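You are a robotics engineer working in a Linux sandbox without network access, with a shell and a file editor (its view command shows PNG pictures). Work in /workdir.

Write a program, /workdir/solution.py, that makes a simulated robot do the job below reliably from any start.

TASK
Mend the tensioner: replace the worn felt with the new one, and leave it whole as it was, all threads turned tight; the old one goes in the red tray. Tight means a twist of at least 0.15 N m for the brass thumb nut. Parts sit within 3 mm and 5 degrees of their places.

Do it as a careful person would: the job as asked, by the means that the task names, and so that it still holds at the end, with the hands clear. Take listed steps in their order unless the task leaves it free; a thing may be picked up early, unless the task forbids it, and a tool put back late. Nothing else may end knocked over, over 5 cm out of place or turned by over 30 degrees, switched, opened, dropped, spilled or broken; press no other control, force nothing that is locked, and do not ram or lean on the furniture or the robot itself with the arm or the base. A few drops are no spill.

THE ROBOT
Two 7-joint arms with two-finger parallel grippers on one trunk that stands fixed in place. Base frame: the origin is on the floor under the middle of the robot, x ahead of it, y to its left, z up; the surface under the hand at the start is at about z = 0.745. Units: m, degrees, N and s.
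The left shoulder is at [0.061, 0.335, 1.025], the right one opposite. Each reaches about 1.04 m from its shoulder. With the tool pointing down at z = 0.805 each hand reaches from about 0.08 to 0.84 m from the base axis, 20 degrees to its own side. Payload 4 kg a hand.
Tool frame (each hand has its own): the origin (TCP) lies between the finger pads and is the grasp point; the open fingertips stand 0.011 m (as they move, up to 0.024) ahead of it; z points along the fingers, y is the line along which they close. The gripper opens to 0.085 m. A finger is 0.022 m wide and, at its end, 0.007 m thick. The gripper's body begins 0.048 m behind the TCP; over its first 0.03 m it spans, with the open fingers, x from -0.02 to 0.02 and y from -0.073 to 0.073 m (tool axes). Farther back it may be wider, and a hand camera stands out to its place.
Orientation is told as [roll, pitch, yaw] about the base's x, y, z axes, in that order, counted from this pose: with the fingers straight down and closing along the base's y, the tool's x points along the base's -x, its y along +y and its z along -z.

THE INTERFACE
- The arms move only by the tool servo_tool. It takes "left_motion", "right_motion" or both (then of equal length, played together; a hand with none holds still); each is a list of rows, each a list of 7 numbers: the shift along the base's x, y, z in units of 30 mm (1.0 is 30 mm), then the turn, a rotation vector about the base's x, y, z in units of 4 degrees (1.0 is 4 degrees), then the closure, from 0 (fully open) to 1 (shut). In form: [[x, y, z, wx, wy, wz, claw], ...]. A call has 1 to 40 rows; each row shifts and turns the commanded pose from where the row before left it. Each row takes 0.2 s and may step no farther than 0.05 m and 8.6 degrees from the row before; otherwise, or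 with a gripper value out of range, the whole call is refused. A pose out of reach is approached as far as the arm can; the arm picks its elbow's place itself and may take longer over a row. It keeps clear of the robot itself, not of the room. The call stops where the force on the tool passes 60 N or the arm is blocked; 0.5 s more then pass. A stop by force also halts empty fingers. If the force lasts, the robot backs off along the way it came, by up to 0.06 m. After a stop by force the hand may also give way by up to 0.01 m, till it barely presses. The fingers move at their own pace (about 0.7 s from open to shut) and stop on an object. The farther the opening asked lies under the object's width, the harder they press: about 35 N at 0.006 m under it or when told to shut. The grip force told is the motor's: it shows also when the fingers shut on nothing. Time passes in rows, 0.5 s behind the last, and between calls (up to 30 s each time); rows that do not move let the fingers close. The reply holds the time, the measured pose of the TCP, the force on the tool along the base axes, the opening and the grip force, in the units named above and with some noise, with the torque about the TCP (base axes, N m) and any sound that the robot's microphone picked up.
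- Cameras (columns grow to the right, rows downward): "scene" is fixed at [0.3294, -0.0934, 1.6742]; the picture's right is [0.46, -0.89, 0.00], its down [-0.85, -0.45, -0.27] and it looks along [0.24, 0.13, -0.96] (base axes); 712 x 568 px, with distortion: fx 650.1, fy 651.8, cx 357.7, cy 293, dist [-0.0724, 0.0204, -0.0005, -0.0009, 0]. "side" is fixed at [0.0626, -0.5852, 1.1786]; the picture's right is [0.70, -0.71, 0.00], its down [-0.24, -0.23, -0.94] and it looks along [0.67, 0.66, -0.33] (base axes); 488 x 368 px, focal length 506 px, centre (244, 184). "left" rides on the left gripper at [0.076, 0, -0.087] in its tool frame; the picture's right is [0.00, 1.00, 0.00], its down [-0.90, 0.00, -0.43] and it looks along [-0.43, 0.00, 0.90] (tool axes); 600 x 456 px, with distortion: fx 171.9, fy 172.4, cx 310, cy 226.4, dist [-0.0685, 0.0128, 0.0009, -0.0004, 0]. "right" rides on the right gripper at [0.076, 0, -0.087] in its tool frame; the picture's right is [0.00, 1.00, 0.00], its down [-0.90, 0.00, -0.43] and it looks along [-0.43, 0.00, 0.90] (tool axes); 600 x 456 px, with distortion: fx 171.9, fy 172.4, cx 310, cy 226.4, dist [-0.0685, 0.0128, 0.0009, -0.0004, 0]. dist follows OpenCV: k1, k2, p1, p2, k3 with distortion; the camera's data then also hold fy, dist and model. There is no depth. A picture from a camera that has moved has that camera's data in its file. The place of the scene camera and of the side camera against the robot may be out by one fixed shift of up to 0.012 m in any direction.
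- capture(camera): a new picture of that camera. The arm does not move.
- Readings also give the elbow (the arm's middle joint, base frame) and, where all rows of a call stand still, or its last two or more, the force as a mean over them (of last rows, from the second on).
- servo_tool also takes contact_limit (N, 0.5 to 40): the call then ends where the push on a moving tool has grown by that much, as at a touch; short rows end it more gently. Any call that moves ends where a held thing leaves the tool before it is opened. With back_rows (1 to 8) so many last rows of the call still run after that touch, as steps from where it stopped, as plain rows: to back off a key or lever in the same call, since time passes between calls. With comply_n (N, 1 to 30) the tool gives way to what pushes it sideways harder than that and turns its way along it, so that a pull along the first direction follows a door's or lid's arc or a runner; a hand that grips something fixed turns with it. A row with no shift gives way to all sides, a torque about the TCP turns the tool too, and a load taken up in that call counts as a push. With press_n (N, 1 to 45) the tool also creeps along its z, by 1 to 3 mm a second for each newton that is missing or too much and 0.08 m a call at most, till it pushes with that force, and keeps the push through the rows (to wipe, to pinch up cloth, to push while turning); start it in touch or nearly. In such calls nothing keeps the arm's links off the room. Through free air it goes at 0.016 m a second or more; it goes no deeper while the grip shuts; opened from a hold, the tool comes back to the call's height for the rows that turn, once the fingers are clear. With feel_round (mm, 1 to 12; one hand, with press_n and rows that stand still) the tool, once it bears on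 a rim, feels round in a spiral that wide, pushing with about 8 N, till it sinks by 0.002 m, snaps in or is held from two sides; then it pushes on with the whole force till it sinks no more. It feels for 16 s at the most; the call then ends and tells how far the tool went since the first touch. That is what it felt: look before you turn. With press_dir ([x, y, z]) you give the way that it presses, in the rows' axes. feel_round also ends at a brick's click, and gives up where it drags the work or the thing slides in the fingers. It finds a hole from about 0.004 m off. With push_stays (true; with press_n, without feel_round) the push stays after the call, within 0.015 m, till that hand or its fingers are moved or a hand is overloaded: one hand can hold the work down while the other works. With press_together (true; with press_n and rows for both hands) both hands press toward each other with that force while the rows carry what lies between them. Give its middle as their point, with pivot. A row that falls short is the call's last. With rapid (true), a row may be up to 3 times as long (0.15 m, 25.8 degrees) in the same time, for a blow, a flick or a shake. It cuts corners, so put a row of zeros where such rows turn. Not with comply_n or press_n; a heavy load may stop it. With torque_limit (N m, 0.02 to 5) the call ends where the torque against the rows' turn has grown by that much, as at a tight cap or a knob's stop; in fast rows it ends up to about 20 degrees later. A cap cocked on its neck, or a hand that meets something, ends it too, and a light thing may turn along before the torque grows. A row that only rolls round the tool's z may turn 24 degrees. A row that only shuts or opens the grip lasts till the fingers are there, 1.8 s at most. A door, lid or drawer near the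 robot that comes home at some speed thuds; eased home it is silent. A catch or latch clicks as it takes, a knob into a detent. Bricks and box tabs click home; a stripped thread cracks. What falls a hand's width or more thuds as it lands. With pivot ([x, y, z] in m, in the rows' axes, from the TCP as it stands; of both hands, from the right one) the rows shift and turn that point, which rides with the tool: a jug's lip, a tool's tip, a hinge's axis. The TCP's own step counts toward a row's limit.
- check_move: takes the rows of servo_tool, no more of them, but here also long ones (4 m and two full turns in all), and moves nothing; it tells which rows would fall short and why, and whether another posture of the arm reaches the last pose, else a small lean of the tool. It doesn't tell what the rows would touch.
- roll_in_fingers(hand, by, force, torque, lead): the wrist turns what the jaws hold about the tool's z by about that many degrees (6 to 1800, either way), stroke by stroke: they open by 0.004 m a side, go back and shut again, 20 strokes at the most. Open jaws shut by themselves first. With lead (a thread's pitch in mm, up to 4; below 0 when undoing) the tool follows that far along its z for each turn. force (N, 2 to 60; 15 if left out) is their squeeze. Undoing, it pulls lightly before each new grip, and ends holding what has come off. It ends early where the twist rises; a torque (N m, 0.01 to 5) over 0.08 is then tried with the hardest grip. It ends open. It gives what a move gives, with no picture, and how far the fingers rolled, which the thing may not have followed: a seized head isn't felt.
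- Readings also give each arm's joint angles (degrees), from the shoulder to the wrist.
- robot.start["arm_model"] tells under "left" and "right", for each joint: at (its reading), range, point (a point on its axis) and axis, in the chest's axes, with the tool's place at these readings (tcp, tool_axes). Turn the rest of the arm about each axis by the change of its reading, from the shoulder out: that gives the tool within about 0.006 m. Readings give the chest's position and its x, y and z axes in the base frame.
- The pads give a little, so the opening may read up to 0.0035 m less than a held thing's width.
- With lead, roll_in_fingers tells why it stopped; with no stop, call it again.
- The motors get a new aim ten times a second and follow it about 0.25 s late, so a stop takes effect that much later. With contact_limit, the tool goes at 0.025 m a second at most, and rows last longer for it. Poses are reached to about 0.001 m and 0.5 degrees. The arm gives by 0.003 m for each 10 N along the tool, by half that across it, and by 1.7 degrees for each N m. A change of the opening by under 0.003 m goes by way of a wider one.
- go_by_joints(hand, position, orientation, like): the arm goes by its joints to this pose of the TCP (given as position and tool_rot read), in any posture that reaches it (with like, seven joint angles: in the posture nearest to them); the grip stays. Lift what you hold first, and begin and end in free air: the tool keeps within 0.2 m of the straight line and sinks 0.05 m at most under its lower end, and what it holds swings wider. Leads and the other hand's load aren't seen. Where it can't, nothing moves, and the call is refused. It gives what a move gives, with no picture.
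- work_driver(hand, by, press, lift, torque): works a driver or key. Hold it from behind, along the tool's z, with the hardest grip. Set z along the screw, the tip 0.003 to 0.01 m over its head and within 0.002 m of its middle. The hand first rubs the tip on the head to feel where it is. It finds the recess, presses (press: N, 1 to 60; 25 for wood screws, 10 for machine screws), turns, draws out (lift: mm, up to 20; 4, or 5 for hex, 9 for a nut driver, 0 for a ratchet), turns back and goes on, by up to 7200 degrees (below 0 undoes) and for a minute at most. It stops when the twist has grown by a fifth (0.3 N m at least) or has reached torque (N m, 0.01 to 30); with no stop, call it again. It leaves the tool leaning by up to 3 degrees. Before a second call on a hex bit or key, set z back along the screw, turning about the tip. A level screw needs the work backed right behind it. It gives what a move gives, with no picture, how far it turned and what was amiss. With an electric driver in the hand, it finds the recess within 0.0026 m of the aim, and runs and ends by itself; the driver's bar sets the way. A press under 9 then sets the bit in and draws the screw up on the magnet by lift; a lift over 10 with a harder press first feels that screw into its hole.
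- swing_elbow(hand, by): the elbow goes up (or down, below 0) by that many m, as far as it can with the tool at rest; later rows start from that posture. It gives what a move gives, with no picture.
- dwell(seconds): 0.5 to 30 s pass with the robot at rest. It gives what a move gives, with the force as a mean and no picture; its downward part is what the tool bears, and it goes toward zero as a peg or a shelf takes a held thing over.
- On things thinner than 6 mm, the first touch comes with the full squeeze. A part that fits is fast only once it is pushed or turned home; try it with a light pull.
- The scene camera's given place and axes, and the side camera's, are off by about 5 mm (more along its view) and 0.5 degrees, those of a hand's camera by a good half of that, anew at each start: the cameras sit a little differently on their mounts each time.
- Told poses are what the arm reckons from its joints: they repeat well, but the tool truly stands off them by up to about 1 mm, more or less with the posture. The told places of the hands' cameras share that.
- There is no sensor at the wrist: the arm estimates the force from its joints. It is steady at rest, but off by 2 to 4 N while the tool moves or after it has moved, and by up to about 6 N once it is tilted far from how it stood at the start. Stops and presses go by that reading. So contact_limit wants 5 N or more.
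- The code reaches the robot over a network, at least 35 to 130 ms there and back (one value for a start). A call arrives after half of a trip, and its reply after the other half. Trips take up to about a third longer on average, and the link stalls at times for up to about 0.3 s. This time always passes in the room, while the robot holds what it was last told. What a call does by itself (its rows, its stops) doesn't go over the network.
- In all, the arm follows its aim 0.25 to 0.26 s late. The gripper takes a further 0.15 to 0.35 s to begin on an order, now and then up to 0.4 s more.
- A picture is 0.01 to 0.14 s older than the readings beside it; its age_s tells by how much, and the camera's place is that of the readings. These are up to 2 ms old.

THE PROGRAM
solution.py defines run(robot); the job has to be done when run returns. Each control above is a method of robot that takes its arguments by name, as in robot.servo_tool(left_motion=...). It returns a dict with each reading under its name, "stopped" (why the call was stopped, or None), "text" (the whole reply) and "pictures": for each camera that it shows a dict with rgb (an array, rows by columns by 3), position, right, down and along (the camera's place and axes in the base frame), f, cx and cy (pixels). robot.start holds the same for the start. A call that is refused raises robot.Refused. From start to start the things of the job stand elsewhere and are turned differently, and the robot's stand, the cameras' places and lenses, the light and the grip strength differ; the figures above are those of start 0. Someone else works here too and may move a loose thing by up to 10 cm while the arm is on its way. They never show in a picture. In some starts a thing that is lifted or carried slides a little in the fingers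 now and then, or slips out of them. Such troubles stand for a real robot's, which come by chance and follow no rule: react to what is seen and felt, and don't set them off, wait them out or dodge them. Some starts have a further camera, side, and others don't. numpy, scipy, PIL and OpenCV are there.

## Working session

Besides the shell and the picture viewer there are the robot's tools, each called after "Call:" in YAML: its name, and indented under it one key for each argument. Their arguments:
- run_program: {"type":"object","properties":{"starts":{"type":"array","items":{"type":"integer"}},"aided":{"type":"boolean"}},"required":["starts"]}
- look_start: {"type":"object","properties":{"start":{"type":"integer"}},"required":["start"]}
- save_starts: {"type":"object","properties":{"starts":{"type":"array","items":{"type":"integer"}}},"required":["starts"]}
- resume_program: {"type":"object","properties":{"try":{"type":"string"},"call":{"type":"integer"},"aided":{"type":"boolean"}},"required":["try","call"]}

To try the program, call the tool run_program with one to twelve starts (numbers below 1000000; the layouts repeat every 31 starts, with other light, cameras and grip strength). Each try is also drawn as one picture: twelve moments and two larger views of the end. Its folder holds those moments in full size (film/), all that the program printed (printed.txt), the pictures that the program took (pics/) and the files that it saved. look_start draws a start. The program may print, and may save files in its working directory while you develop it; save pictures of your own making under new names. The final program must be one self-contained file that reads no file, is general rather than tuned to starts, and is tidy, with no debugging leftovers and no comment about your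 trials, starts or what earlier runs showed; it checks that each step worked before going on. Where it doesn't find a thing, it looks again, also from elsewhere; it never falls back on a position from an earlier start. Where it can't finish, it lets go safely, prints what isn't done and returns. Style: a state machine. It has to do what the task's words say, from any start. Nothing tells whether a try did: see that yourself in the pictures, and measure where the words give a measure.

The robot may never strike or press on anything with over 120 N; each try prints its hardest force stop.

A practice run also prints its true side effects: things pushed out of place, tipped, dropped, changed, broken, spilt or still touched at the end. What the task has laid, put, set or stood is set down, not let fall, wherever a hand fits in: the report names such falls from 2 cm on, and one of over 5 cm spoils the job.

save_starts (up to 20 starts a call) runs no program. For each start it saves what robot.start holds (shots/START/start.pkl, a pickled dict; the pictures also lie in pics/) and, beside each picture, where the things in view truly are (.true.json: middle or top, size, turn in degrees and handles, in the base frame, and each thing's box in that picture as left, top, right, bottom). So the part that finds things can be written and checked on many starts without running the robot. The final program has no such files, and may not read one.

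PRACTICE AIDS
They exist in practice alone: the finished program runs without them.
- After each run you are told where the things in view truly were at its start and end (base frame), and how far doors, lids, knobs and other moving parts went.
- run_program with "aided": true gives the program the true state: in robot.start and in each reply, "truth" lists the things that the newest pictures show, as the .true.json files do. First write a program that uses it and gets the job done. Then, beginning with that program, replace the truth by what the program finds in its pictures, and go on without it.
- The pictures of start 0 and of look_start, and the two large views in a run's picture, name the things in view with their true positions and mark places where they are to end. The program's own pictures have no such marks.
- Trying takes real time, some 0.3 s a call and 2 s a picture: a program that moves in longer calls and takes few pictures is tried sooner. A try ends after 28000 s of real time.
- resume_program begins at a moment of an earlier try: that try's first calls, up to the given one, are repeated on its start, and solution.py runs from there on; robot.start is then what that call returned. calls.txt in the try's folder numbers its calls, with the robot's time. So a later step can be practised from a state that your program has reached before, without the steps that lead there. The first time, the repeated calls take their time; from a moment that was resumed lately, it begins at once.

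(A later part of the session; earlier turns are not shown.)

```bash
cd /workdir; ls; cat src/motion.py; cat src/aided.py
```

```text
body.py
cam.py
mont.py
pics
runs
shots
solution.py
src
start0
summ.py
v
xlib.py
import numpy as np
import cv2
from scipy.optimize import least_squares
from scipy.spatial.transform import Rotation

UP = np.array([0.0, 0.0, 1.0])
TOOL_DOWN = np.diag([-1.0, 1.0, -1.0])
FULL_GAP = 0.085
LEAN = -20.0
COMFORT = 0.720


class Trouble(Exception):
    pass


def attitude(yaw, tilt=0.0):
    return Rotation.from_euler("yz", [-tilt, yaw], degrees=True)


def tip_length(gap):
    return float(np.interp(gap, [0.0, 0.021, 0.035, 0.047, 0.059, 0.085],
                           [0.0241, 0.0243, 0.0235, 0.0220, 0.0196, 0.0113]))


class Kinematics:
    def __init__(self, model, chest):
        self.at = np.array(model["at"])
        self.limits = np.array(model["range"])
        self.points = np.array(model["point"]) + chest
        self.axes = np.array(model["axis"])
        self.axes /= np.linalg.norm(self.axes, axis=1, keepdims=True)
        self.tcp = np.array(model["tcp"]) + chest
        self.tool = np.array(model["tool_axes"]).T
        self.shoulder = self.points[1]
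        self.hand_length = float((self.tcp - self.points[5]) @ self.tool[:, 2])

    def forward(self, joints):
        turns = Rotation.from_rotvec(self.axes * np.radians(joints - self.at)[:, None]).as_matrix()
        turn, shift, points = np.eye(3), np.zeros(3), []
        for own, point in zip(turns, self.points):
            points.append(turn @ point + shift)
            shift = turn @ (point - own @ point) + shift
            turn = turn @ own
        line = points[5] - points[1]
        left = np.cross(UP, line)
        above = np.cross(line, left)
        elbow = points[3] - points[1]
        lean = np.arctan2(elbow @ left / np.linalg.norm(left), elbow @ above / np.linalg.norm(above))
        return turn @ self.tcp + shift, turn @ self.tool @ TOOL_DOWN, np.degrees(lean)

    def posture(self, position, turn, near):
        def misfit(joints):
            at, axes, lean = self.forward(joints)
            twist = (Rotation.from_matrix(axes) * turn.inv()).as_rotvec(degrees=True)
            return np.r_[1000 * (at - position), twist, 0.1 * (lean - LEAN)]
        fit = least_squares(misfit, near, max_nfev=60)
        joints = (fit.x + 180) % 360 - 180
        return joints, np.abs(fit.fun).max()

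    def stretch(self, position, turn):
        return float(np.linalg.norm(position + turn.apply(UP) * self.hand_length - self.shoulder))


class Arm:
    def __init__(self, robot, side):
        self.robot, self.side = robot, side
        self.reply = robot.start
        self.model = Kinematics(robot.start["arm_model"][side], np.array(robot.start["chest position"]))
        self.opening = FULL_GAP
        self.sync()

    def read(self, name):
        return np.array(self.reply[f"{self.side}_{name}"], float)

    position = property(lambda self: self.read("position"))
    turn = property(lambda self: Rotation.from_euler("xyz", self.read("tool_rot"), degrees=True))
    gap = property(lambda self: float(self.read("finger_gap")))

    def sync(self):
        self.aim, self.aim_turn = self.position, self.turn

    def heading(self, point):
        d = np.asarray(point)[:2] - self.model.shoulder[:2]
        return np.degrees(np.arctan2(d[1], d[0])) - 25.0

    def play(self, steps, **limits):
        """steps: (shift, rotation vector in degrees, opening)"""
        for first in range(0, len(steps), 40):
            rows = []
            for shift, twist, opening in steps[first:first + 40]:
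                shift, twist = np.asarray(shift, float), np.asarray(twist, float)
                rows.append([*map(float, shift / 0.03), *map(float, twist / 4), float(np.clip(1 - opening / FULL_GAP, 0, 1))])
                self.aim = self.aim + shift
                self.aim_turn = Rotation.from_rotvec(twist, degrees=True) * self.aim_turn
                self.opening = opening
            self.reply = self.robot.servo_tool(**{self.side + "_motion": rows}, **limits)
            short = "out of reach" in self.reply["text"]
            self.log('play%d %s' % (len(rows), limits or ''))
            if self.reply["stopped"] or short or "press_n" in limits:
                self.sync()
            if self.reply["stopped"] or short:
                return self.reply["stopped"] or "out of reach"
        return None

    def log(self, tag):
        r = self.reply; h = self.side
        extra = [l for l in r['text'].split('\n') if not l.startswith(('left_', 'right_', 'clock', 'chest', 'left joints', 'right joints', 'stops so'))]
        print(' ', r['clock'], tag, 'p', r[h + '_position'], 'e', (1000 * (self.position - self.aim)).round(1), 'r', r[h + '_tool_rot'], 'F', r[h + '_force'], 'Tz', r[h + '_torque'][2], 'g', r[h + '_finger_gap'], r[h + '_grip_force'], 'el', round(r[h + '_elbow'][1], 2), 'q7', r[h + '_joint angles'][6], extra or '')

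    def still(self, rows=1, opening=None):
        return [(np.zeros(3), np.zeros(3), self.opening if opening is None else opening)] * rows

    def move(self, *points, turn=None, opening=None, speed=0.12, rest=0, **limits):
        opening = self.opening if opening is None else opening
        legs = np.diff([self.aim, *points], axis=0)
        steps = []
        for k, leg in enumerate(legs):
            twist = np.zeros(3)
            if turn is not None and k == np.argmax(np.linalg.norm(legs[:, :2], axis=1)):
                twist = (turn * self.aim_turn.inv()).as_rotvec(degrees=True)
            n = int(np.ceil(max(np.linalg.norm(leg) / (0.2 * speed), np.linalg.norm(twist) / 6, 1)))
            steps += [(leg / n, twist / n, opening)] * n
        return self.play(steps + self.still(rest, opening), **limits)

    def settle(self, position, turn, within=0.0003):
        for _ in range(3):
            miss = position - self.position
            twist = (turn * self.turn.inv()).as_rotvec(degrees=True)
            if np.linalg.norm(miss) < within and np.linalg.norm(twist) < 0.5:
                return
            self.play([(miss, twist, self.opening)] + self.still(2))

    def set_opening(self, opening):
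        return self.play(self.still(2, opening))

    def go_by_joints(self, position, turn):
        like, miss = self.model.posture(position, turn, self.read("joint angles"))
        self.reply = self.robot.go_by_joints(hand=self.side, position=[float(v) for v in position],
                                             orientation=[float(v) for v in turn.as_euler("xyz", degrees=True)],
                                             like=[float(v) for v in like])
        self.aim, self.aim_turn = np.array(position), turn
        self.log('joints %s %.2g' % (like.round(0), miss))

    def tilt_for(self, position):
        yaw = self.heading(position)
        for tilt in range(0, 42, 3):
            if self.model.stretch(position, attitude(yaw, tilt)) <= COMFORT:
                return tilt
        raise Trouble("out of reach")

def run(robot):
    T={t['name']:t for t in robot.start['truth']}
    N=np.array(T['brass thumb nut']['centre']); N[2]=0
    side='left' if N[1]>-0.05 else 'right'
    a=Arm(robot,side); b=Arm(robot,'right' if side=='left' else 'left')
    def cap(tag,c=None):
        r=robot.capture(camera=c or side)
        for t in r.get('truth',[]): T[t['name']]=t
        print('CAP',tag,[(t['name'][:9],t['centre'],t['tilt']) for t in r.get('truth',[]) if t['name'] in('brass thumb nut','sprung pressure disc','worn felt','new felt')])
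    Z=lambda p,z: np.array([p[0],p[1],z])
    b.move(np.array([0.36,-0.42,1.1]) if side=='left' else np.array([0.38,0.2,1.1]),speed=0.2)
    yaw=a.heading(N); E=attitude(yaw)
    back=a.model.shoulder-N; back[2]=0; back/=np.linalg.norm(back); lat=np.cross(UP,back)
    a.go_by_joints(Z(N+0.08*back,0.93),E); cap('overview'); cap('scene','scene')
    a.move(Z(N+0.02*back,0.86),opening=0.05,rest=2); cap('cal')
    a.move(Z(N,0.825),rest=2); cap('cal')
    a.go_by_joints(Z(N,0.825),attitude(yaw-70)); a.play(a.still(1)); cap('cal')
    a.go_by_joints(Z(N,0.825),attitude(yaw-140)); a.play(a.still(1)); cap('cal')
    a.go_by_joints(Z(N,0.825),E); a.set_opening(0.015); cap('cal')
    a.move(Z(N,0.812),speed=0.01,contact_limit=5); a.play(a.still(3))
    z0=a.position[2]-tip_length(0.015)-0.048; print('z0',z0)
    a.move(Z(N,0.825)); a.set_opening(0.042)
    zt=z0+0.035+0.0005+tip_length(0.03)
    a.move(Z(N,zt),turn=E,rest=2,speed=0.05); a.settle(Z(N,zt),E); cap('pregrip')
    O,C=0.039,0.024; o=np.zeros(3)
    for k in range(30):
        st=[] if k==0 else [(-0.002*UP,o,C)]
        st+=[(o,o,O)]+[(o,-24*UP,O)]*5+[(o,o,C)]+[(UP*0.001/15,24*UP,C)]*5+[(0.002*UP,o,C)]+[(o,o,C)]*2
        a.play(st)
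        if k>3 and a.aim[2]-a.position[2]<0.0008 and a.read('force')[2]>-3.5: break
    print('strokes',k+1); cap('nut off')
    def carry_up(h): a.move(a.aim+h*UP,speed=0.03,rest=1)
    def setdown(P,below,W):
        a.move(Z(P,a.aim[2]),Z(P,z0+below+0.006),turn=attitude(a.heading(P)),speed=0.1)
        a.move(Z(P,z0+below-0.004),speed=0.01,contact_limit=5); cap('set')
        a.set_opening(W+0.012); cap('released'); a.move(Z(P,z0+0.055),rest=1); cap('parked'); a.move(Z(P,z0+0.085),rest=1); cap('parked')
    carry_up(0.012); cap('nut held'); 
    P1=N+0.11*back+0.035*lat; P2=N+0.11*back-0.035*lat
    setdown(P1,tip_length(0.03)+0.0005,0.03)
    # disc
    a.move(Z(N,z0+0.085),turn=E,rest=2); cap('disc on stud')
    zd=z0+0.0255+tip_length(0.02)
    a.move(Z(N,zd),opening=0.034,speed=0.05,rest=2); a.settle(Z(N,zd),E); cap('disc pre')
    a.set_opening(0.010); cap('disc grip'); carry_up(0.034); cap('disc held')
    setdown(P2,zd-z0-0.020,0.02)
    # worn felt
    a.move(Z(N,z0+0.085),turn=E,rest=2); cap('worn on stud')
    zf=z0+0.0152+tip_length(0.034)
    a.move(Z(N,zf),opening=0.046,speed=0.05,rest=2); a.settle(Z(N,zf),E); cap('worn pre')
    a.set_opening(0.026); cap('worn grip'); carry_up(0.04); cap('worn held')
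    R=np.array(T['red tray']['centre']); tilt=a.tilt_for(Z(R,a.aim[2])); print('tilt',tilt)
    ER=attitude(a.heading(R),tilt)
    fore=lambda E,d: E.apply(-UP)*d
    C0=Z(R,z0+0.05)-fore(ER,0.0215)
    a.move(C0,turn=ER,rest=1); cap('over tray')
    a.move(C0-UP*(0.05-0.004-0.003-0.017*np.sin(np.radians(tilt))-0.002),speed=0.03,contact_limit=6); cap('in tray')
    a.set_opening(0.044); a.move(C0+0.01*UP,rest=1); cap('tray after')
    a.move(Z(N,z0+0.085),turn=E,rest=2); cap('bare stud')
    a.move(Z(N,z0+0.06),rest=2); cap('bare stud'); a.move(Z(N,z0+0.085))
    # new felt
    H=np.array(T['new felt']['centre']); tilt=a.tilt_for(Z(H,z0+0.085)); print('tilt',tilt)
    EH=attitude(a.heading(H),tilt)
    a.move(Z(H,z0+0.065)-fore(EH,0.02),turn=EH,opening=0.05,rest=2); cap('holder')
    H=np.array(T['new felt']['centre']); G=Z(H,z0+0.021)-fore(EH,0.0195)
    a.move(G+0.02*UP,rest=2); cap('holder')
    a.move(G,speed=0.04,rest=2); a.settle(G,EH); cap('new pre')
    a.set_opening(0.026); cap('new grip'); carry_up(0.04); cap('new held')
    EN=attitude(yaw,tilt)
    def insert(G,E,top,seat,W,tag):
        a.move(G+(top+0.003)*UP,turn=E,rest=2); a.settle(G+(top+0.003)*UP,E); cap(tag+' over stud')
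        s=a.move(G+seat*UP,speed=0.015,contact_limit=6); cap(tag+' down')
        if s and a.position[2]-G[2]>seat+0.004:
            a.play(a.still(3),press_n=8,feel_round=4,press_dir=[0,0,-1]); cap(tag+' felt round')
            a.move(Z(a.aim,G[2]+seat),speed=0.015,contact_limit=6)
    G=Z(N,z0+0.003)-fore(EN,0.0195)
    insert(G,EN,0.048,0.0165,0.034,'new')
    a.set_opening(0.046); cap('new released'); a.move(Z(N,z0+0.085),turn=E,rest=2); cap('new on stud')
    def repick(name,W,zt):
        P=np.array(T[name]['centre']); EP=attitude(a.heading(P))
        a.move(Z(P,z0+0.085),turn=EP,opening=W+0.014,rest=2); cap(name+' parked')
        P=np.array(T[name]['centre'])
        a.move(Z(P,zt),rest=2,speed=0.06); a.settle(Z(P,zt),EP); cap(name+' pre')
        a.set_opening(W-0.008); cap(name+' grip'); carry_up(0.055); cap(name+' held')
    repick('sprung pressure disc',0.02,zd-0.020)
    insert(Z(N,zd-0.020),E,0.048,0.020,0.02,'disc')
    a.set_opening(0.034); cap('disc released'); a.move(Z(N,z0+0.085),turn=E,rest=2); cap('disc on stud')
    zn=z0+0.0015+tip_length(0.03)
    repick('brass thumb nut',0.03,zn)
    G=Z(N,zn)
    a.move(G+0.051*UP,turn=E,rest=2); a.settle(G+0.051*UP,E); cap('nut over stud')
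    a.move(G+0.036*UP,speed=0.01,contact_limit=6); cap('nut down'); a.play(a.still(3))
```

```bash
cd /workdir; cat cam.py mont.py summ.py; ls runs; ls runs/008_start11 runs/008_start11/pics | head -150
```

```text
import numpy as np, cv2, json, pickle
def K(p): return np.array([[p['f'],0,p['cx']],[0,p.get('fy',p['f']),p['cy']],[0,0,1.]])
def D(p): return np.array(p.get('dist',[0]*5),float)
def R(p): return np.array([p['right'],p['down'],p['along']],float)
def proj(p,P):
    Q=(np.array(P,float).reshape(-1,3)-np.array(p['position']))@R(p).T
    return cv2.projectPoints(Q,np.zeros(3),np.zeros(3),K(p),D(p))[0].reshape(-1,2)
def back(p,uv,z):
    n=cv2.undistortPointsIter(np.array(uv,float).reshape(-1,1,2),K(p),D(p),None,None,(3,50,1e-9)).reshape(-1,2)
    d=np.c_[n,np.ones(len(n))]@R(p); o=np.array(p['position'])
    return o+d*((z-o[2])/d[:,2:3])
def load(f):
    from PIL import Image
    p=json.load(open(f.replace('.png','.json'))); p['rgb']=np.array(Image.open(f).convert('RGB')); return p
def ortho(p,c,half,res,z):
    g=np.arange(-half,half+1e-9,res); X,Y=np.meshgrid(c[0]-g,c[1]-g,indexing='ij')
    uv=proj(p,np.c_[X.ravel(),Y.ravel(),np.full(X.size,z)]).astype(np.float32).reshape(*X.shape,2)
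    return cv2.remap(p['rgb'],uv[...,0],uv[...,1],cv2.INTER_CUBIC)
import sys
from PIL import Image, ImageDraw
def mont(files,out,cols=3,crop=None,scale=1):
    ims=[]
    for f in files:
        im=Image.open(f).convert('RGB')
        if crop: im=im.crop(crop)
        im=im.resize((int(im.width*scale),int(im.height*scale)),Image.LANCZOS)
        ImageDraw.Draw(im).text((3,3),f.split('/')[-1],fill=(255,255,0))
        ims.append(im)
    w=max(i.width for i in ims);h=max(i.height for i in ims)
    W=Image.new('RGB',(w*cols,h*((len(ims)+cols-1)//cols)))
    for k,i in enumerate(ims): W.paste(i,((k%cols)*w,(k//cols)*h))
    W.save(out)
if __name__=='__main__':
    out,cols,crop,scale=sys.argv[1:5]
    mont(sys.argv[5:],out,int(cols),None if crop=='-' else tuple(map(int,crop.split(','))),float(scale))
import json,pickle,glob,numpy as np
for s in range(31):
    th={}
    for f in glob.glob(f'shots/{s}/pics/*.true.json'):
        for t in json.load(open(f))['things']: th[t['name']]=t
    d=pickle.load(open(f'shots/{s}/start.pkl','rb'))
    g=lambda n:(f"{th[n]['centre'][0]:.3f},{th[n]['centre'][1]:.3f},{th[n]['yaw']:.0f}" if n in th else '-')
    print(s,'nut',g('brass thumb nut'),'|hold',g('felt holder'),'|tray',g('red tray'),'|test',g('coil turns tester'),'|leaf',g('tensioner leaflet'),'| z',th['brass thumb nut']['foot_top_z'], set(th)-{'brass thumb nut','felt holder','red tray','coil turns tester','tensioner leaflet','new felt','worn felt','scrap dish','sprung pressure disc','tester power slider','blue test button'} or '')
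003_start0
004_start0
005_start0
006_start0
007_start1
007_start7
008_start0
008_start1
008_start11
008_start6
runs/008_start11:
calls.txt
film
film.png
pics
printed.txt
solution.py

runs/008_start11/pics:
000_left.json
000_left.png
000_right.json
000_right.png
000_scene.json
000_scene.png
000_side.json
000_side.png
004_left.json
004_left.png
005_scene.json
005_scene.png
007_left.json
007_left.png
009_left.json
009_left.png
013_left.json
013_left.png
017_left.json
017_left.png
021_left.json
021_left.png
032_left.json
032_left.png
066_left.json
066_left.png
069_left.json
069_left.png
072_left.json
072_left.png
074_left.json
074_left.png
076_left.json
076_left.png
079_left.json
079_left.png
081_left.json
081_left.png
085_left.json
085_left.png
087_left.json
087_left.png
090_left.json
090_left.png
093_left.json
093_left.png
095_left.json
095_left.png
097_left.json
097_left.png
099_left.json
099_left.png
102_left.json
102_left.png
107_left.json
107_left.png
109_left.json
109_left.png
112_left.json
112_left.png
114_left.json
114_left.png
116_left.json
116_left.png
119_left.json
119_left.png
122_left.json
122_left.png
124_left.json
124_left.png
127_left.json
127_left.png
129_left.json
129_left.png
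135_left.json
135_left.png
137_left.json
137_left.png
139_left.json
139_left.png
145_left.json
145_left.png
147_left.json
147_left.png
149_left.json
149_left.png
151_left.json
151_left.png
153_left.json
153_left.png
159_left.json
159_left.png
161_left.json
161_left.png
163_left.json
163_left.png
168_left.json
168_left.png
171_left.json
171_left.png
173_left.json
173_left.png
175_left.json
175_left.png
177_left.json
177_left.png
180_left.json
180_left.png
182_left.json
182_left.png
184_left.json
184_left.png
190_left.json
190_left.png
192_left.json
192_left.png
```

```bash
cd /workdir; grep -n CAP runs/008_start11/printed.txt | cut -c1-260 | awk '{print NR": "$0}'; ls runs/008_start11/pics/*_left.png | tr '\n' ' ' | sed 's#runs/008_start11/pics/##g'; cat runs/008_start11/pics/009_left.json
```

```text
1: 3:CAP overview [('new felt', [0.601, 0.413, 0.766], 0), ('sprung pr', [0.67, 0.16, 0.772], 0), ('brass thu', [0.67, 0.16, 0.786], 0), ('worn felt', [0.67, 0.16, 0.762], 0)]
2: 4:CAP scene [('new felt', [0.601, 0.413, 0.766], 0), ('sprung pr', [0.67, 0.16, 0.772], 0), ('brass thu', [0.67, 0.16, 0.786], 0), ('worn felt', [0.67, 0.16, 0.762], 0)]
3: 6:CAP cal [('new felt', [0.601, 0.413, 0.766], 0), ('sprung pr', [0.67, 0.16, 0.772], 0), ('brass thu', [0.67, 0.16, 0.786], 0), ('worn felt', [0.67, 0.16, 0.762], 0)]
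4: 8:CAP cal [('new felt', [0.601, 0.413, 0.766], 0), ('sprung pr', [0.67, 0.16, 0.772], 0), ('brass thu', [0.67, 0.16, 0.786], 0), ('worn felt', [0.67, 0.16, 0.762], 0)]
5: 11:CAP cal [('new felt', [0.601, 0.413, 0.766], 0), ('sprung pr', [0.67, 0.16, 0.772], 0), ('brass thu', [0.67, 0.16, 0.786], 0), ('worn felt', [0.67, 0.16, 0.762], 0)]
6: 14:CAP cal [('new felt', [0.601, 0.413, 0.766], 0), ('sprung pr', [0.67, 0.16, 0.772], 0), ('brass thu', [0.67, 0.16, 0.786], 0), ('worn felt', [0.67, 0.16, 0.762], 0)]
7: 17:CAP cal [('new felt', [0.601, 0.413, 0.766], 0), ('sprung pr', [0.67, 0.16, 0.772], 0), ('brass thu', [0.67, 0.16, 0.786], 0), ('worn felt', [0.67, 0.16, 0.762], 0)]
8: 27:CAP pregrip [('new felt', [0.601, 0.413, 0.766], 0), ('sprung pr', [0.67, 0.16, 0.772], 0), ('brass thu', [0.67, 0.16, 0.786], 0), ('worn felt', [0.67, 0.16, 0.762], 0)]
9: 47:CAP nut off [('new felt', [0.601, 0.413, 0.766], 0), ('sprung pr', [0.67, 0.16, 0.772], 0), ('brass thu', [0.67, 0.159, 0.795], 0), ('worn felt', [0.67, 0.16, 0.762], 0)]
10: 49:CAP nut held [('new felt', [0.601, 0.413, 0.766], 0), ('sprung pr', [0.67, 0.16, 0.772], 0), ('brass thu', [0.67, 0.16, 0.807], 0), ('worn felt', [0.67, 0.16, 0.762], 0)]
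11: 52:CAP set [('new felt', [0.601, 0.413, 0.766], 0), ('sprung pr', [0.67, 0.16, 0.772], 0), ('brass thu', [0.555, 0.156, 0.752], 0), ('worn felt', [0.67, 0.16, 0.762], 0)]
12: 54:CAP released [('new felt', [0.601, 0.413, 0.766], 0), ('sprung pr', [0.67, 0.16, 0.772], 0), ('brass thu', [0.555, 0.156, 0.751], 0), ('worn felt', [0.67, 0.16, 0.762], 0)]
13: 56:CAP parked [('new felt', [0.601, 0.413, 0.766], 0), ('sprung pr', [0.67, 0.16, 0.772], 0), ('brass thu', [0.555, 0.156, 0.751], 0), ('worn felt', [0.67, 0.16, 0.762], 0)]
14: 58:CAP parked [('new felt', [0.601, 0.413, 0.766], 0), ('sprung pr', [0.67, 0.16, 0.772], 0), ('brass thu', [0.555, 0.156, 0.751], 0), ('worn felt', [0.67, 0.16, 0.762], 0)]
15: 60:CAP disc on stud [('new felt', [0.601, 0.413, 0.766], 0), ('sprung pr', [0.67, 0.16, 0.772], 0), ('brass thu', [0.555, 0.156, 0.751], 0), ('worn felt', [0.67, 0.16, 0.762], 0)]
16: 64:CAP disc pre [('new felt', [0.601, 0.413, 0.766], 0), ('sprung pr', [0.67, 0.16, 0.772], 0), ('brass thu', [0.555, 0.156, 0.751], 0), ('worn felt', [0.67, 0.16, 0.762], 0)]
17: 66:CAP disc grip [('new felt', [0.601, 0.413, 0.766], 0), ('sprung pr', [0.67, 0.16, 0.773], 0), ('brass thu', [0.555, 0.156, 0.751], 0), ('worn felt', [0.67, 0.16, 0.762], 0)]
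18: 68:CAP disc held [('new felt', [0.601, 0.413, 0.766], 0), ('sprung pr', [0.67, 0.16, 0.806], 0), ('brass thu', [0.555, 0.156, 0.751], 0), ('worn felt', [0.67, 0.16, 0.762], 0)]
19: 71:CAP set [('new felt', [0.601, 0.413, 0.766], 0), ('sprung pr', [0.574, 0.224, 0.753], 0), ('brass thu', [0.555, 0.156, 0.751], 0), ('worn felt', [0.67, 0.16, 0.762], 0)]
20: 73:CAP released [('new felt', [0.601, 0.413, 0.766], 0), ('sprung pr', [0.574, 0.224, 0.753], 0), ('brass thu', [0.555, 0.156, 0.751], 0), ('worn felt', [0.67, 0.16, 0.762], 0)]
21: 75:CAP parked [('new felt', [0.601, 0.413, 0.766], 0), ('sprung pr', [0.574, 0.224, 0.753], 0), ('brass thu', [0.555, 0.156, 0.751], 0), ('worn felt', [0.67, 0.16, 0.762], 0)]
22: 77:CAP parked [('new felt', [0.601, 0.413, 0.766], 0), ('sprung pr', [0.574, 0.224, 0.753], 0), ('brass thu', [0.555, 0.156, 0.751], 0), ('worn felt', [0.67, 0.16, 0.762], 0)]
23: 79:CAP worn on stud [('new felt', [0.601, 0.413, 0.766], 0), ('sprung pr', [0.574, 0.224, 0.753], 0), ('brass thu', [0.555, 0.156, 0.751], 0), ('worn felt', [0.67, 0.16, 0.762], 0)]
24: 84:CAP worn pre [('new felt', [0.601, 0.413, 0.766], 0), ('sprung pr', [0.574, 0.224, 0.753], 0), ('brass thu', [0.555, 0.156, 0.751], 0), ('worn felt', [0.67, 0.16, 0.762], 0)]
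25: 86:CAP worn grip [('new felt', [0.601, 0.413, 0.766], 0), ('sprung pr', [0.574, 0.224, 0.753], 0), ('brass thu', [0.555, 0.156, 0.751], 0), ('worn felt', [0.671, 0.16, 0.763], 3)]
26: 88:CAP worn held [('new felt', [0.601, 0.413, 0.766], 0), ('sprung pr', [0.574, 0.224, 0.753], 0), ('brass thu', [0.555, 0.156, 0.751], 0), ('worn felt', [0.671, 0.16, 0.803], 3)]
27: 91:CAP over tray [('new felt', [0.601, 0.413, 0.766], 0), ('sprung pr', [0.574, 0.224, 0.753], 0), ('brass thu', [0.555, 0.156, 0.751], 0), ('worn felt', [0.62, -0.071, 0.796], 3)]
28: 93:CAP in tray [('new felt', [0.601, 0.413, 0.766], 0), ('sprung pr', [0.574, 0.224, 0.753], 0), ('brass thu', [0.555, 0.156, 0.751], 0), ('worn felt', [0.62, -0.07, 0.755], 3)]
29: 96:CAP tray after [('new felt', [0.601, 0.413, 0.766], 0), ('sprung pr', [0.574, 0.224, 0.753], 0), ('brass thu', [0.555, 0.156, 0.751], 0), ('worn felt', [0.62, -0.07, 0.752], 0)]
30: 98:CAP bare stud [('new felt', [0.601, 0.413, 0.766], 0), ('sprung pr', [0.574, 0.224, 0.753], 0), ('brass thu', [0.555, 0.156, 0.751], 0), ('worn felt', [0.62, -0.07, 0.752], 0)]
31: 100:CAP bare stud [('new felt', [0.601, 0.413, 0.766], 0), ('sprung pr', [0.574, 0.224, 0.753], 0), ('brass thu', [0.555, 0.156, 0.751], 0), ('worn felt', [0.62, -0.07, 0.752], 0)]
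32: 104:CAP holder [('new felt', [0.601, 0.413, 0.766], 0), ('sprung pr', [0.574, 0.224, 0.753], 0), ('brass thu', [0.555, 0.156, 0.751], 0), ('worn felt', [0.62, -0.07, 0.752], 0)]
33: 106:CAP holder [('new felt', [0.601, 0.413, 0.766], 0), ('sprung pr', [0.574, 0.224, 0.753], 0), ('brass thu', [0.555, 0.156, 0.751], 0), ('worn felt', [0.62, -0.07, 0.752], 0)]
34: 111:CAP new pre [('new felt', [0.601, 0.413, 0.766], 0), ('sprung pr', [0.574, 0.224, 0.753], 0), ('brass thu', [0.555, 0.156, 0.751], 0), ('worn felt', [0.62, -0.07, 0.752], 0)]
35: 113:CAP new grip [('new felt', [0.601, 0.413, 0.766], 1), ('sprung pr', [0.574, 0.224, 0.753], 0), ('brass thu', [0.555, 0.156, 0.751], 0), ('worn felt', [0.62, -0.07, 0.752], 0)]
36: 115:CAP new held [('new felt', [0.601, 0.413, 0.807], 1), ('sprung pr', [0.574, 0.224, 0.753], 0), ('brass thu', [0.555, 0.156, 0.751], 0), ('worn felt', [0.62, -0.07, 0.752], 0)]
37: 120:CAP new over stud [('new felt', [0.669, 0.161, 0.8], 1), ('sprung pr', [0.574, 0.224, 0.753], 0), ('brass thu', [0.555, 0.156, 0.751], 0), ('worn felt', [0.62, -0.07, 0.752], 0)]
38: 122:CAP new down [('new felt', [0.669, 0.16, 0.764], 1), ('sprung pr', [0.574, 0.224, 0.753], 0), ('brass thu', [0.555, 0.156, 0.751], 0), ('worn felt', [0.62, -0.07, 0.752], 0)]
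39: 124:CAP new released [('new felt', [0.669, 0.16, 0.762], 0), ('sprung pr', [0.574, 0.224, 0.753], 0), ('brass thu', [0.555, 0.156, 0.751], 0), ('worn felt', [0.62, -0.07, 0.752], 0)]
40: 126:CAP new on stud [('new felt', [0.669, 0.16, 0.762], 0), ('sprung pr', [0.574, 0.224, 0.753], 0), ('brass thu', [0.555, 0.156, 0.751], 0), ('worn felt', [0.62, -0.07, 0.752], 0)]
41: 128:CAP sprung pressure disc parked [('new felt', [0.669, 0.16, 0.762], 0), ('sprung pr', [0.574, 0.224, 0.753], 0), ('brass thu', [0.555, 0.156, 0.751], 0), ('worn felt', [0.62, -0.07, 0.752], 0)]
42: 133:CAP sprung pressure disc pre [('new felt', [0.669, 0.16, 0.762], 0), ('sprung pr', [0.574, 0.224, 0.753], 0), ('brass thu', [0.555, 0.156, 0.751], 0), ('worn felt', [0.62, -0.07, 0.752], 0)]
43: 135:CAP sprung pressure disc grip [('new felt', [0.669, 0.16, 0.762], 0), ('sprung pr', [0.573, 0.224, 0.753], 0), ('brass thu', [0.555, 0.156, 0.751], 0), ('worn felt', [0.62, -0.07, 0.752], 0)]
44: 137:CAP sprung pressure disc held [('new felt', [0.669, 0.16, 0.762], 0), ('sprung pr', [0.574, 0.224, 0.808], 0), ('brass thu', [0.555, 0.156, 0.751], 0), ('worn felt', [0.62, -0.07, 0.752], 0)]
45: 142:CAP disc over stud [('new felt', [0.669, 0.16, 0.762], 0), ('sprung pr', [0.67, 0.16, 0.804], 0), ('brass thu', [0.555, 0.156, 0.751], 0), ('worn felt', [0.62, -0.07, 0.752], 0)]
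46: 144:CAP disc down [('new felt', [0.669, 0.16, 0.762], 0), ('sprung pr', [0.67, 0.161, 0.774], 0), ('brass thu', [0.555, 0.156, 0.751], 0), ('worn felt', [0.62, -0.07, 0.752], 0)]
47: 146:CAP disc released [('new felt', [0.669, 0.16, 0.762], 0), ('sprung pr', [0.67, 0.161, 0.772], 0), ('brass thu', [0.555, 0.156, 0.751], 0), ('worn felt', [0.62, -0.07, 0.752], 0)]
48: 148:CAP disc on stud [('new felt', [0.669, 0.16, 0.762], 0), ('sprung pr', [0.67, 0.161, 0.772], 0), ('brass thu', [0.555, 0.156, 0.751], 0), ('worn felt', [0.62, -0.07, 0.752], 0)]
49: 150:CAP brass thumb nut parked [('new felt', [0.669, 0.16, 0.762], 0), ('sprung pr', [0.67, 0.161, 0.772], 0), ('brass thu', [0.555, 0.156, 0.751], 0), ('worn felt', [0.62, -0.07, 0.752], 0)]
50: 153:CAP brass thumb nut pre [('new felt', [0.669, 0.16, 0.762], 0), ('sprung pr', [0.67, 0.161, 0.772], 0), ('brass thu', [0.555, 0.156, 0.751], 0), ('worn felt', [0.62, -0.07, 0.752], 0)]
51: 155:CAP brass thumb nut grip [('new felt', [0.669, 0.16, 0.762], 0), ('sprung pr', [0.67, 0.161, 0.772], 0), ('brass thu', [0.555, 0.156, 0.752], 1), ('worn felt', [0.62, -0.07, 0.752], 0)]
52: 157:CAP brass thumb nut held [('new felt', [0.669, 0.16, 0.762], 0), ('sprung pr', [0.67, 0.161, 0.772], 0), ('brass thu', [0.555, 0.156, 0.807], 1), ('worn felt', [0.62, -0.07, 0.752], 0)]
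53: 162:CAP nut over stud [('new felt', [0.669, 0.16, 0.762], 0), ('sprung pr', [0.67, 0.161, 0.772], 0), ('brass thu', [0.669, 0.16, 0.803], 1), ('worn felt', [0.62, -0.07, 0.752], 0)]
54: 164:CAP nut down [('new felt', [0.669, 0.16, 0.762], 0), ('sprung pr', [0.67, 0.161, 0.772], 0), ('brass thu', [0.67, 0.16, 0.792], 0), ('worn felt', [0.62, -0.07, 0.752], 0)]
000_left.png 004_left.png 007_left.png 009_left.png 013_left.png 017_left.png 021_left.png 032_left.png 066_left.png 069_left.png 072_left.png 074_left.png 076_left.png 079_left.png 081_left.png 085_left.png 087_left.png 090_left.png 093_left.png 095_left.png 097_left.png 099_left.png 102_left.png 107_left.png 109_left.png 112_left.png 114_left.png 116_left.png 119_left.png 122_left.png 124_left.png 127_left.png 129_left.png 135_left.png 137_left.png 139_left.png 145_left.png 147_left.png 149_left.png 151_left.png 153_left.png 159_left.png 161_left.png 163_left.png 168_left.png 171_left.png 173_left.png 175_left.png 177_left.png 180_left.png 182_left.png 184_left.png 190_left.png 192_left.png {"position": [0.6112, 0.2107, 0.9108], "right": [0.6582, 0.7528, -0.0018], "down": [0.6797, -0.5932, 0.4316], "along": [0.3238, -0.2853, -0.9021], "f": 171.9, "cx": 310.0, "cy": 226.4, "fy": 172.4, "dist": [-0.0685, 0.0128, 0.0009, -0.0004, 0], "model": "radial", "age_s": 0.038}
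```

View /workdir/runs/008_start11/film.png

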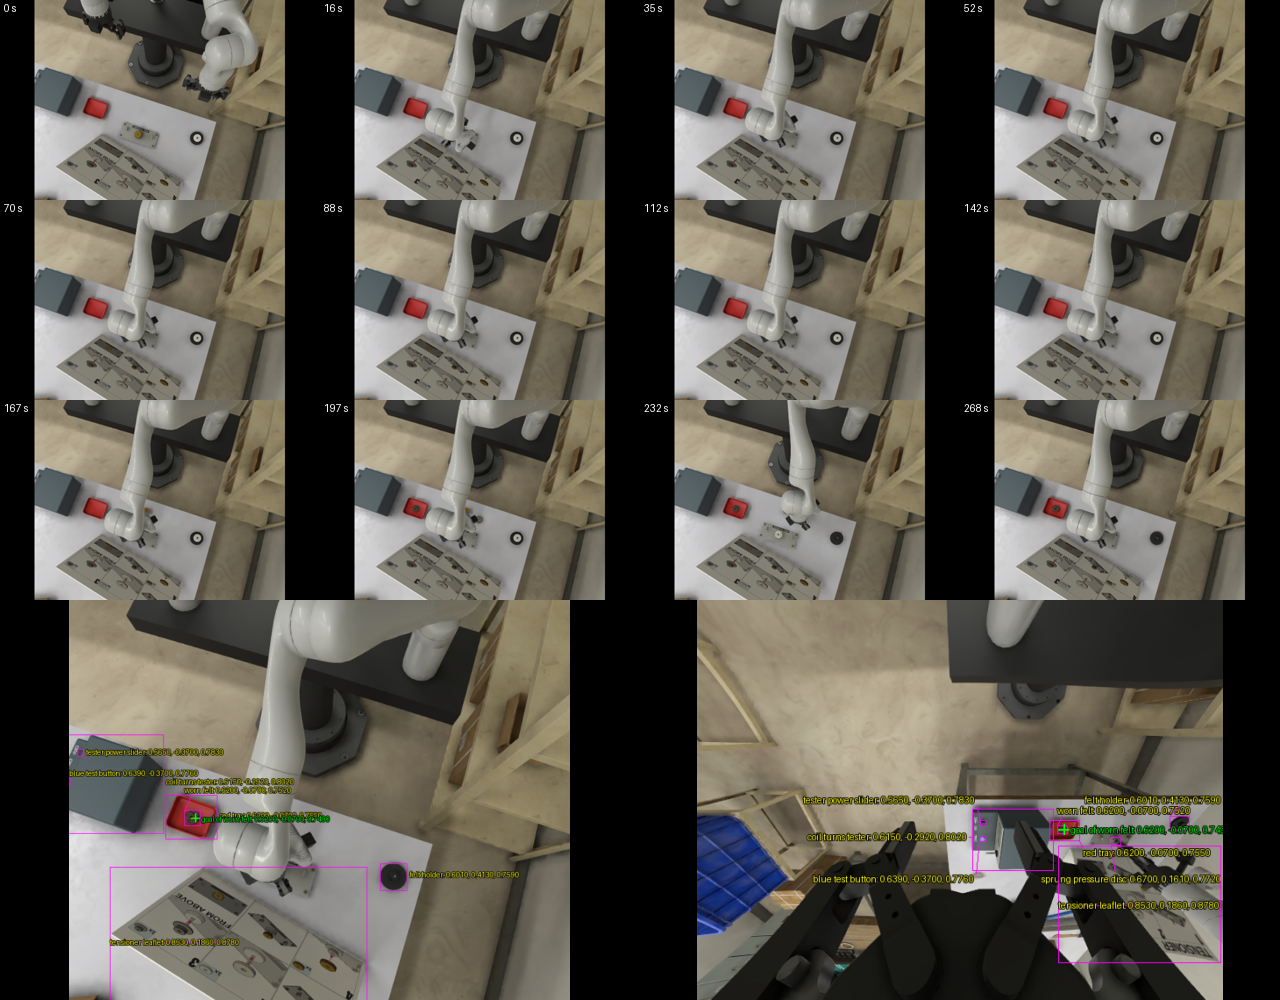

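```bash
cd /workdir; tail -5 runs/008_start11/calls.txt | cut -c1-250; tail -12 runs/008_start11/printed.txt | cut -c1-300; P=runs/008_start11/pics; python3 mont.py v/a.png 2 - 1 $P/004_left.png $P/007_left.png $P/009_left.png $P/021_left.png $P/032_left.png $P/069_left.png
```

```text
157 264.2 s servo_tool
158 264.3 s capture
159 266.6 s servo_tool
160 266.6 s capture
161 267.8 s servo_tool
  256.0 play2  p [0.5551, 0.1559, 0.7699] e [ 0.3  0.8 -0.3] r [-0.1, -0.2, -44.8] F [0.6, -0.2, -1.2] Tz -0.1 g 0.0289 31.6 el 0.15 q7 -132.1 
CAP brass thumb nut grip [('new felt', [0.669, 0.16, 0.762], 0), ('sprung pr', [0.67, 0.161, 0.772], 0), ('brass thu', [0.555, 0.156, 0.752], 1), ('worn felt', [0.62, -0.07, 0.752], 0)]
  258.8 play11  p [0.555, 0.1557, 0.8252] e [0.2 0.6 0. ] r [-0.1, -0.2, -44.8] F [-0.8, 0.1, -2.9] Tz -0.25 g 0.0289 32.2 el 0.16 q7 -134.2 
CAP brass thumb nut held [('new felt', [0.669, 0.16, 0.762], 0), ('sprung pr', [0.67, 0.161, 0.772], 0), ('brass thu', [0.555, 0.156, 0.807], 1), ('worn felt', [0.62, -0.07, 0.752], 0)]
  260.8 play7  p [0.6697, 0.1609, 0.821] e [-0.3  0.9 -0.1] r [0.0, 0.0, -41.0] F [-1.0, -0.4, -1.8] Tz -0.05 g 0.0289 32.4 el 0.17 q7 -139.3 
  261.9 play3  p [0.6698, 0.1601, 0.8205] e [-0.5  1.  -0.8] r [0.0, 0.0, -41.0] F [-0.7, 0.0, -1.0] Tz -0.02 g 0.0289 32.5 el 0.17 q7 -139.4 
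  263.1 play3  p [0.67, 0.1602, 0.8215] e [-0.5  1.2 -0.4] r [0.0, 0.0, -41.0] F [-1.2, -0.1, -1.2] Tz -0.08 g 0.0289 32.1 el 0.17 q7 -139.4 
  264.2 play3  p [0.67, 0.1602, 0.8214] e [-0.5  1.4 -0.2] r [0.0, 0.0, -41.0] F [-1.3, -0.1, -1.1] Tz -0.01 g 0.0289 32.4 el 0.17 q7 -139.4 
CAP nut over stud [('new felt', [0.669, 0.16, 0.762], 0), ('sprung pr', [0.67, 0.161, 0.772], 0), ('brass thu', [0.669, 0.16, 0.803], 1), ('worn felt', [0.62, -0.07, 0.752], 0)]
  266.6 play8 {'contact_limit': 6} p [0.6702, 0.1596, 0.8108] e [ 0.2 -0.4  4.7] r [0.0, -0.1, -41.0] F [-0.4, -1.5, 1.5] Tz 0.04 g 0.0289 31.8 el 0.17 q7 -139.2 ["stopped in row 8 (left hand): the force on the tool changed by as much as was asked; the commanded pose now lies on the row's line, as f
CAP nut down [('new felt', [0.669, 0.16, 0.762], 0), ('sprung pr', [0.67, 0.161, 0.772], 0), ('brass thu', [0.67, 0.16, 0.792], 0), ('worn felt', [0.62, -0.07, 0.752], 0)]
  267.8 play3  p [0.6702, 0.1597, 0.8108] e [0.  0.1 0. ] r [0.0, -0.1, -41.0] F [0.7, -2.9, 1.0] Tz 0.05 g 0.0289 32.2 el 0.17 q7 -139.1 
```

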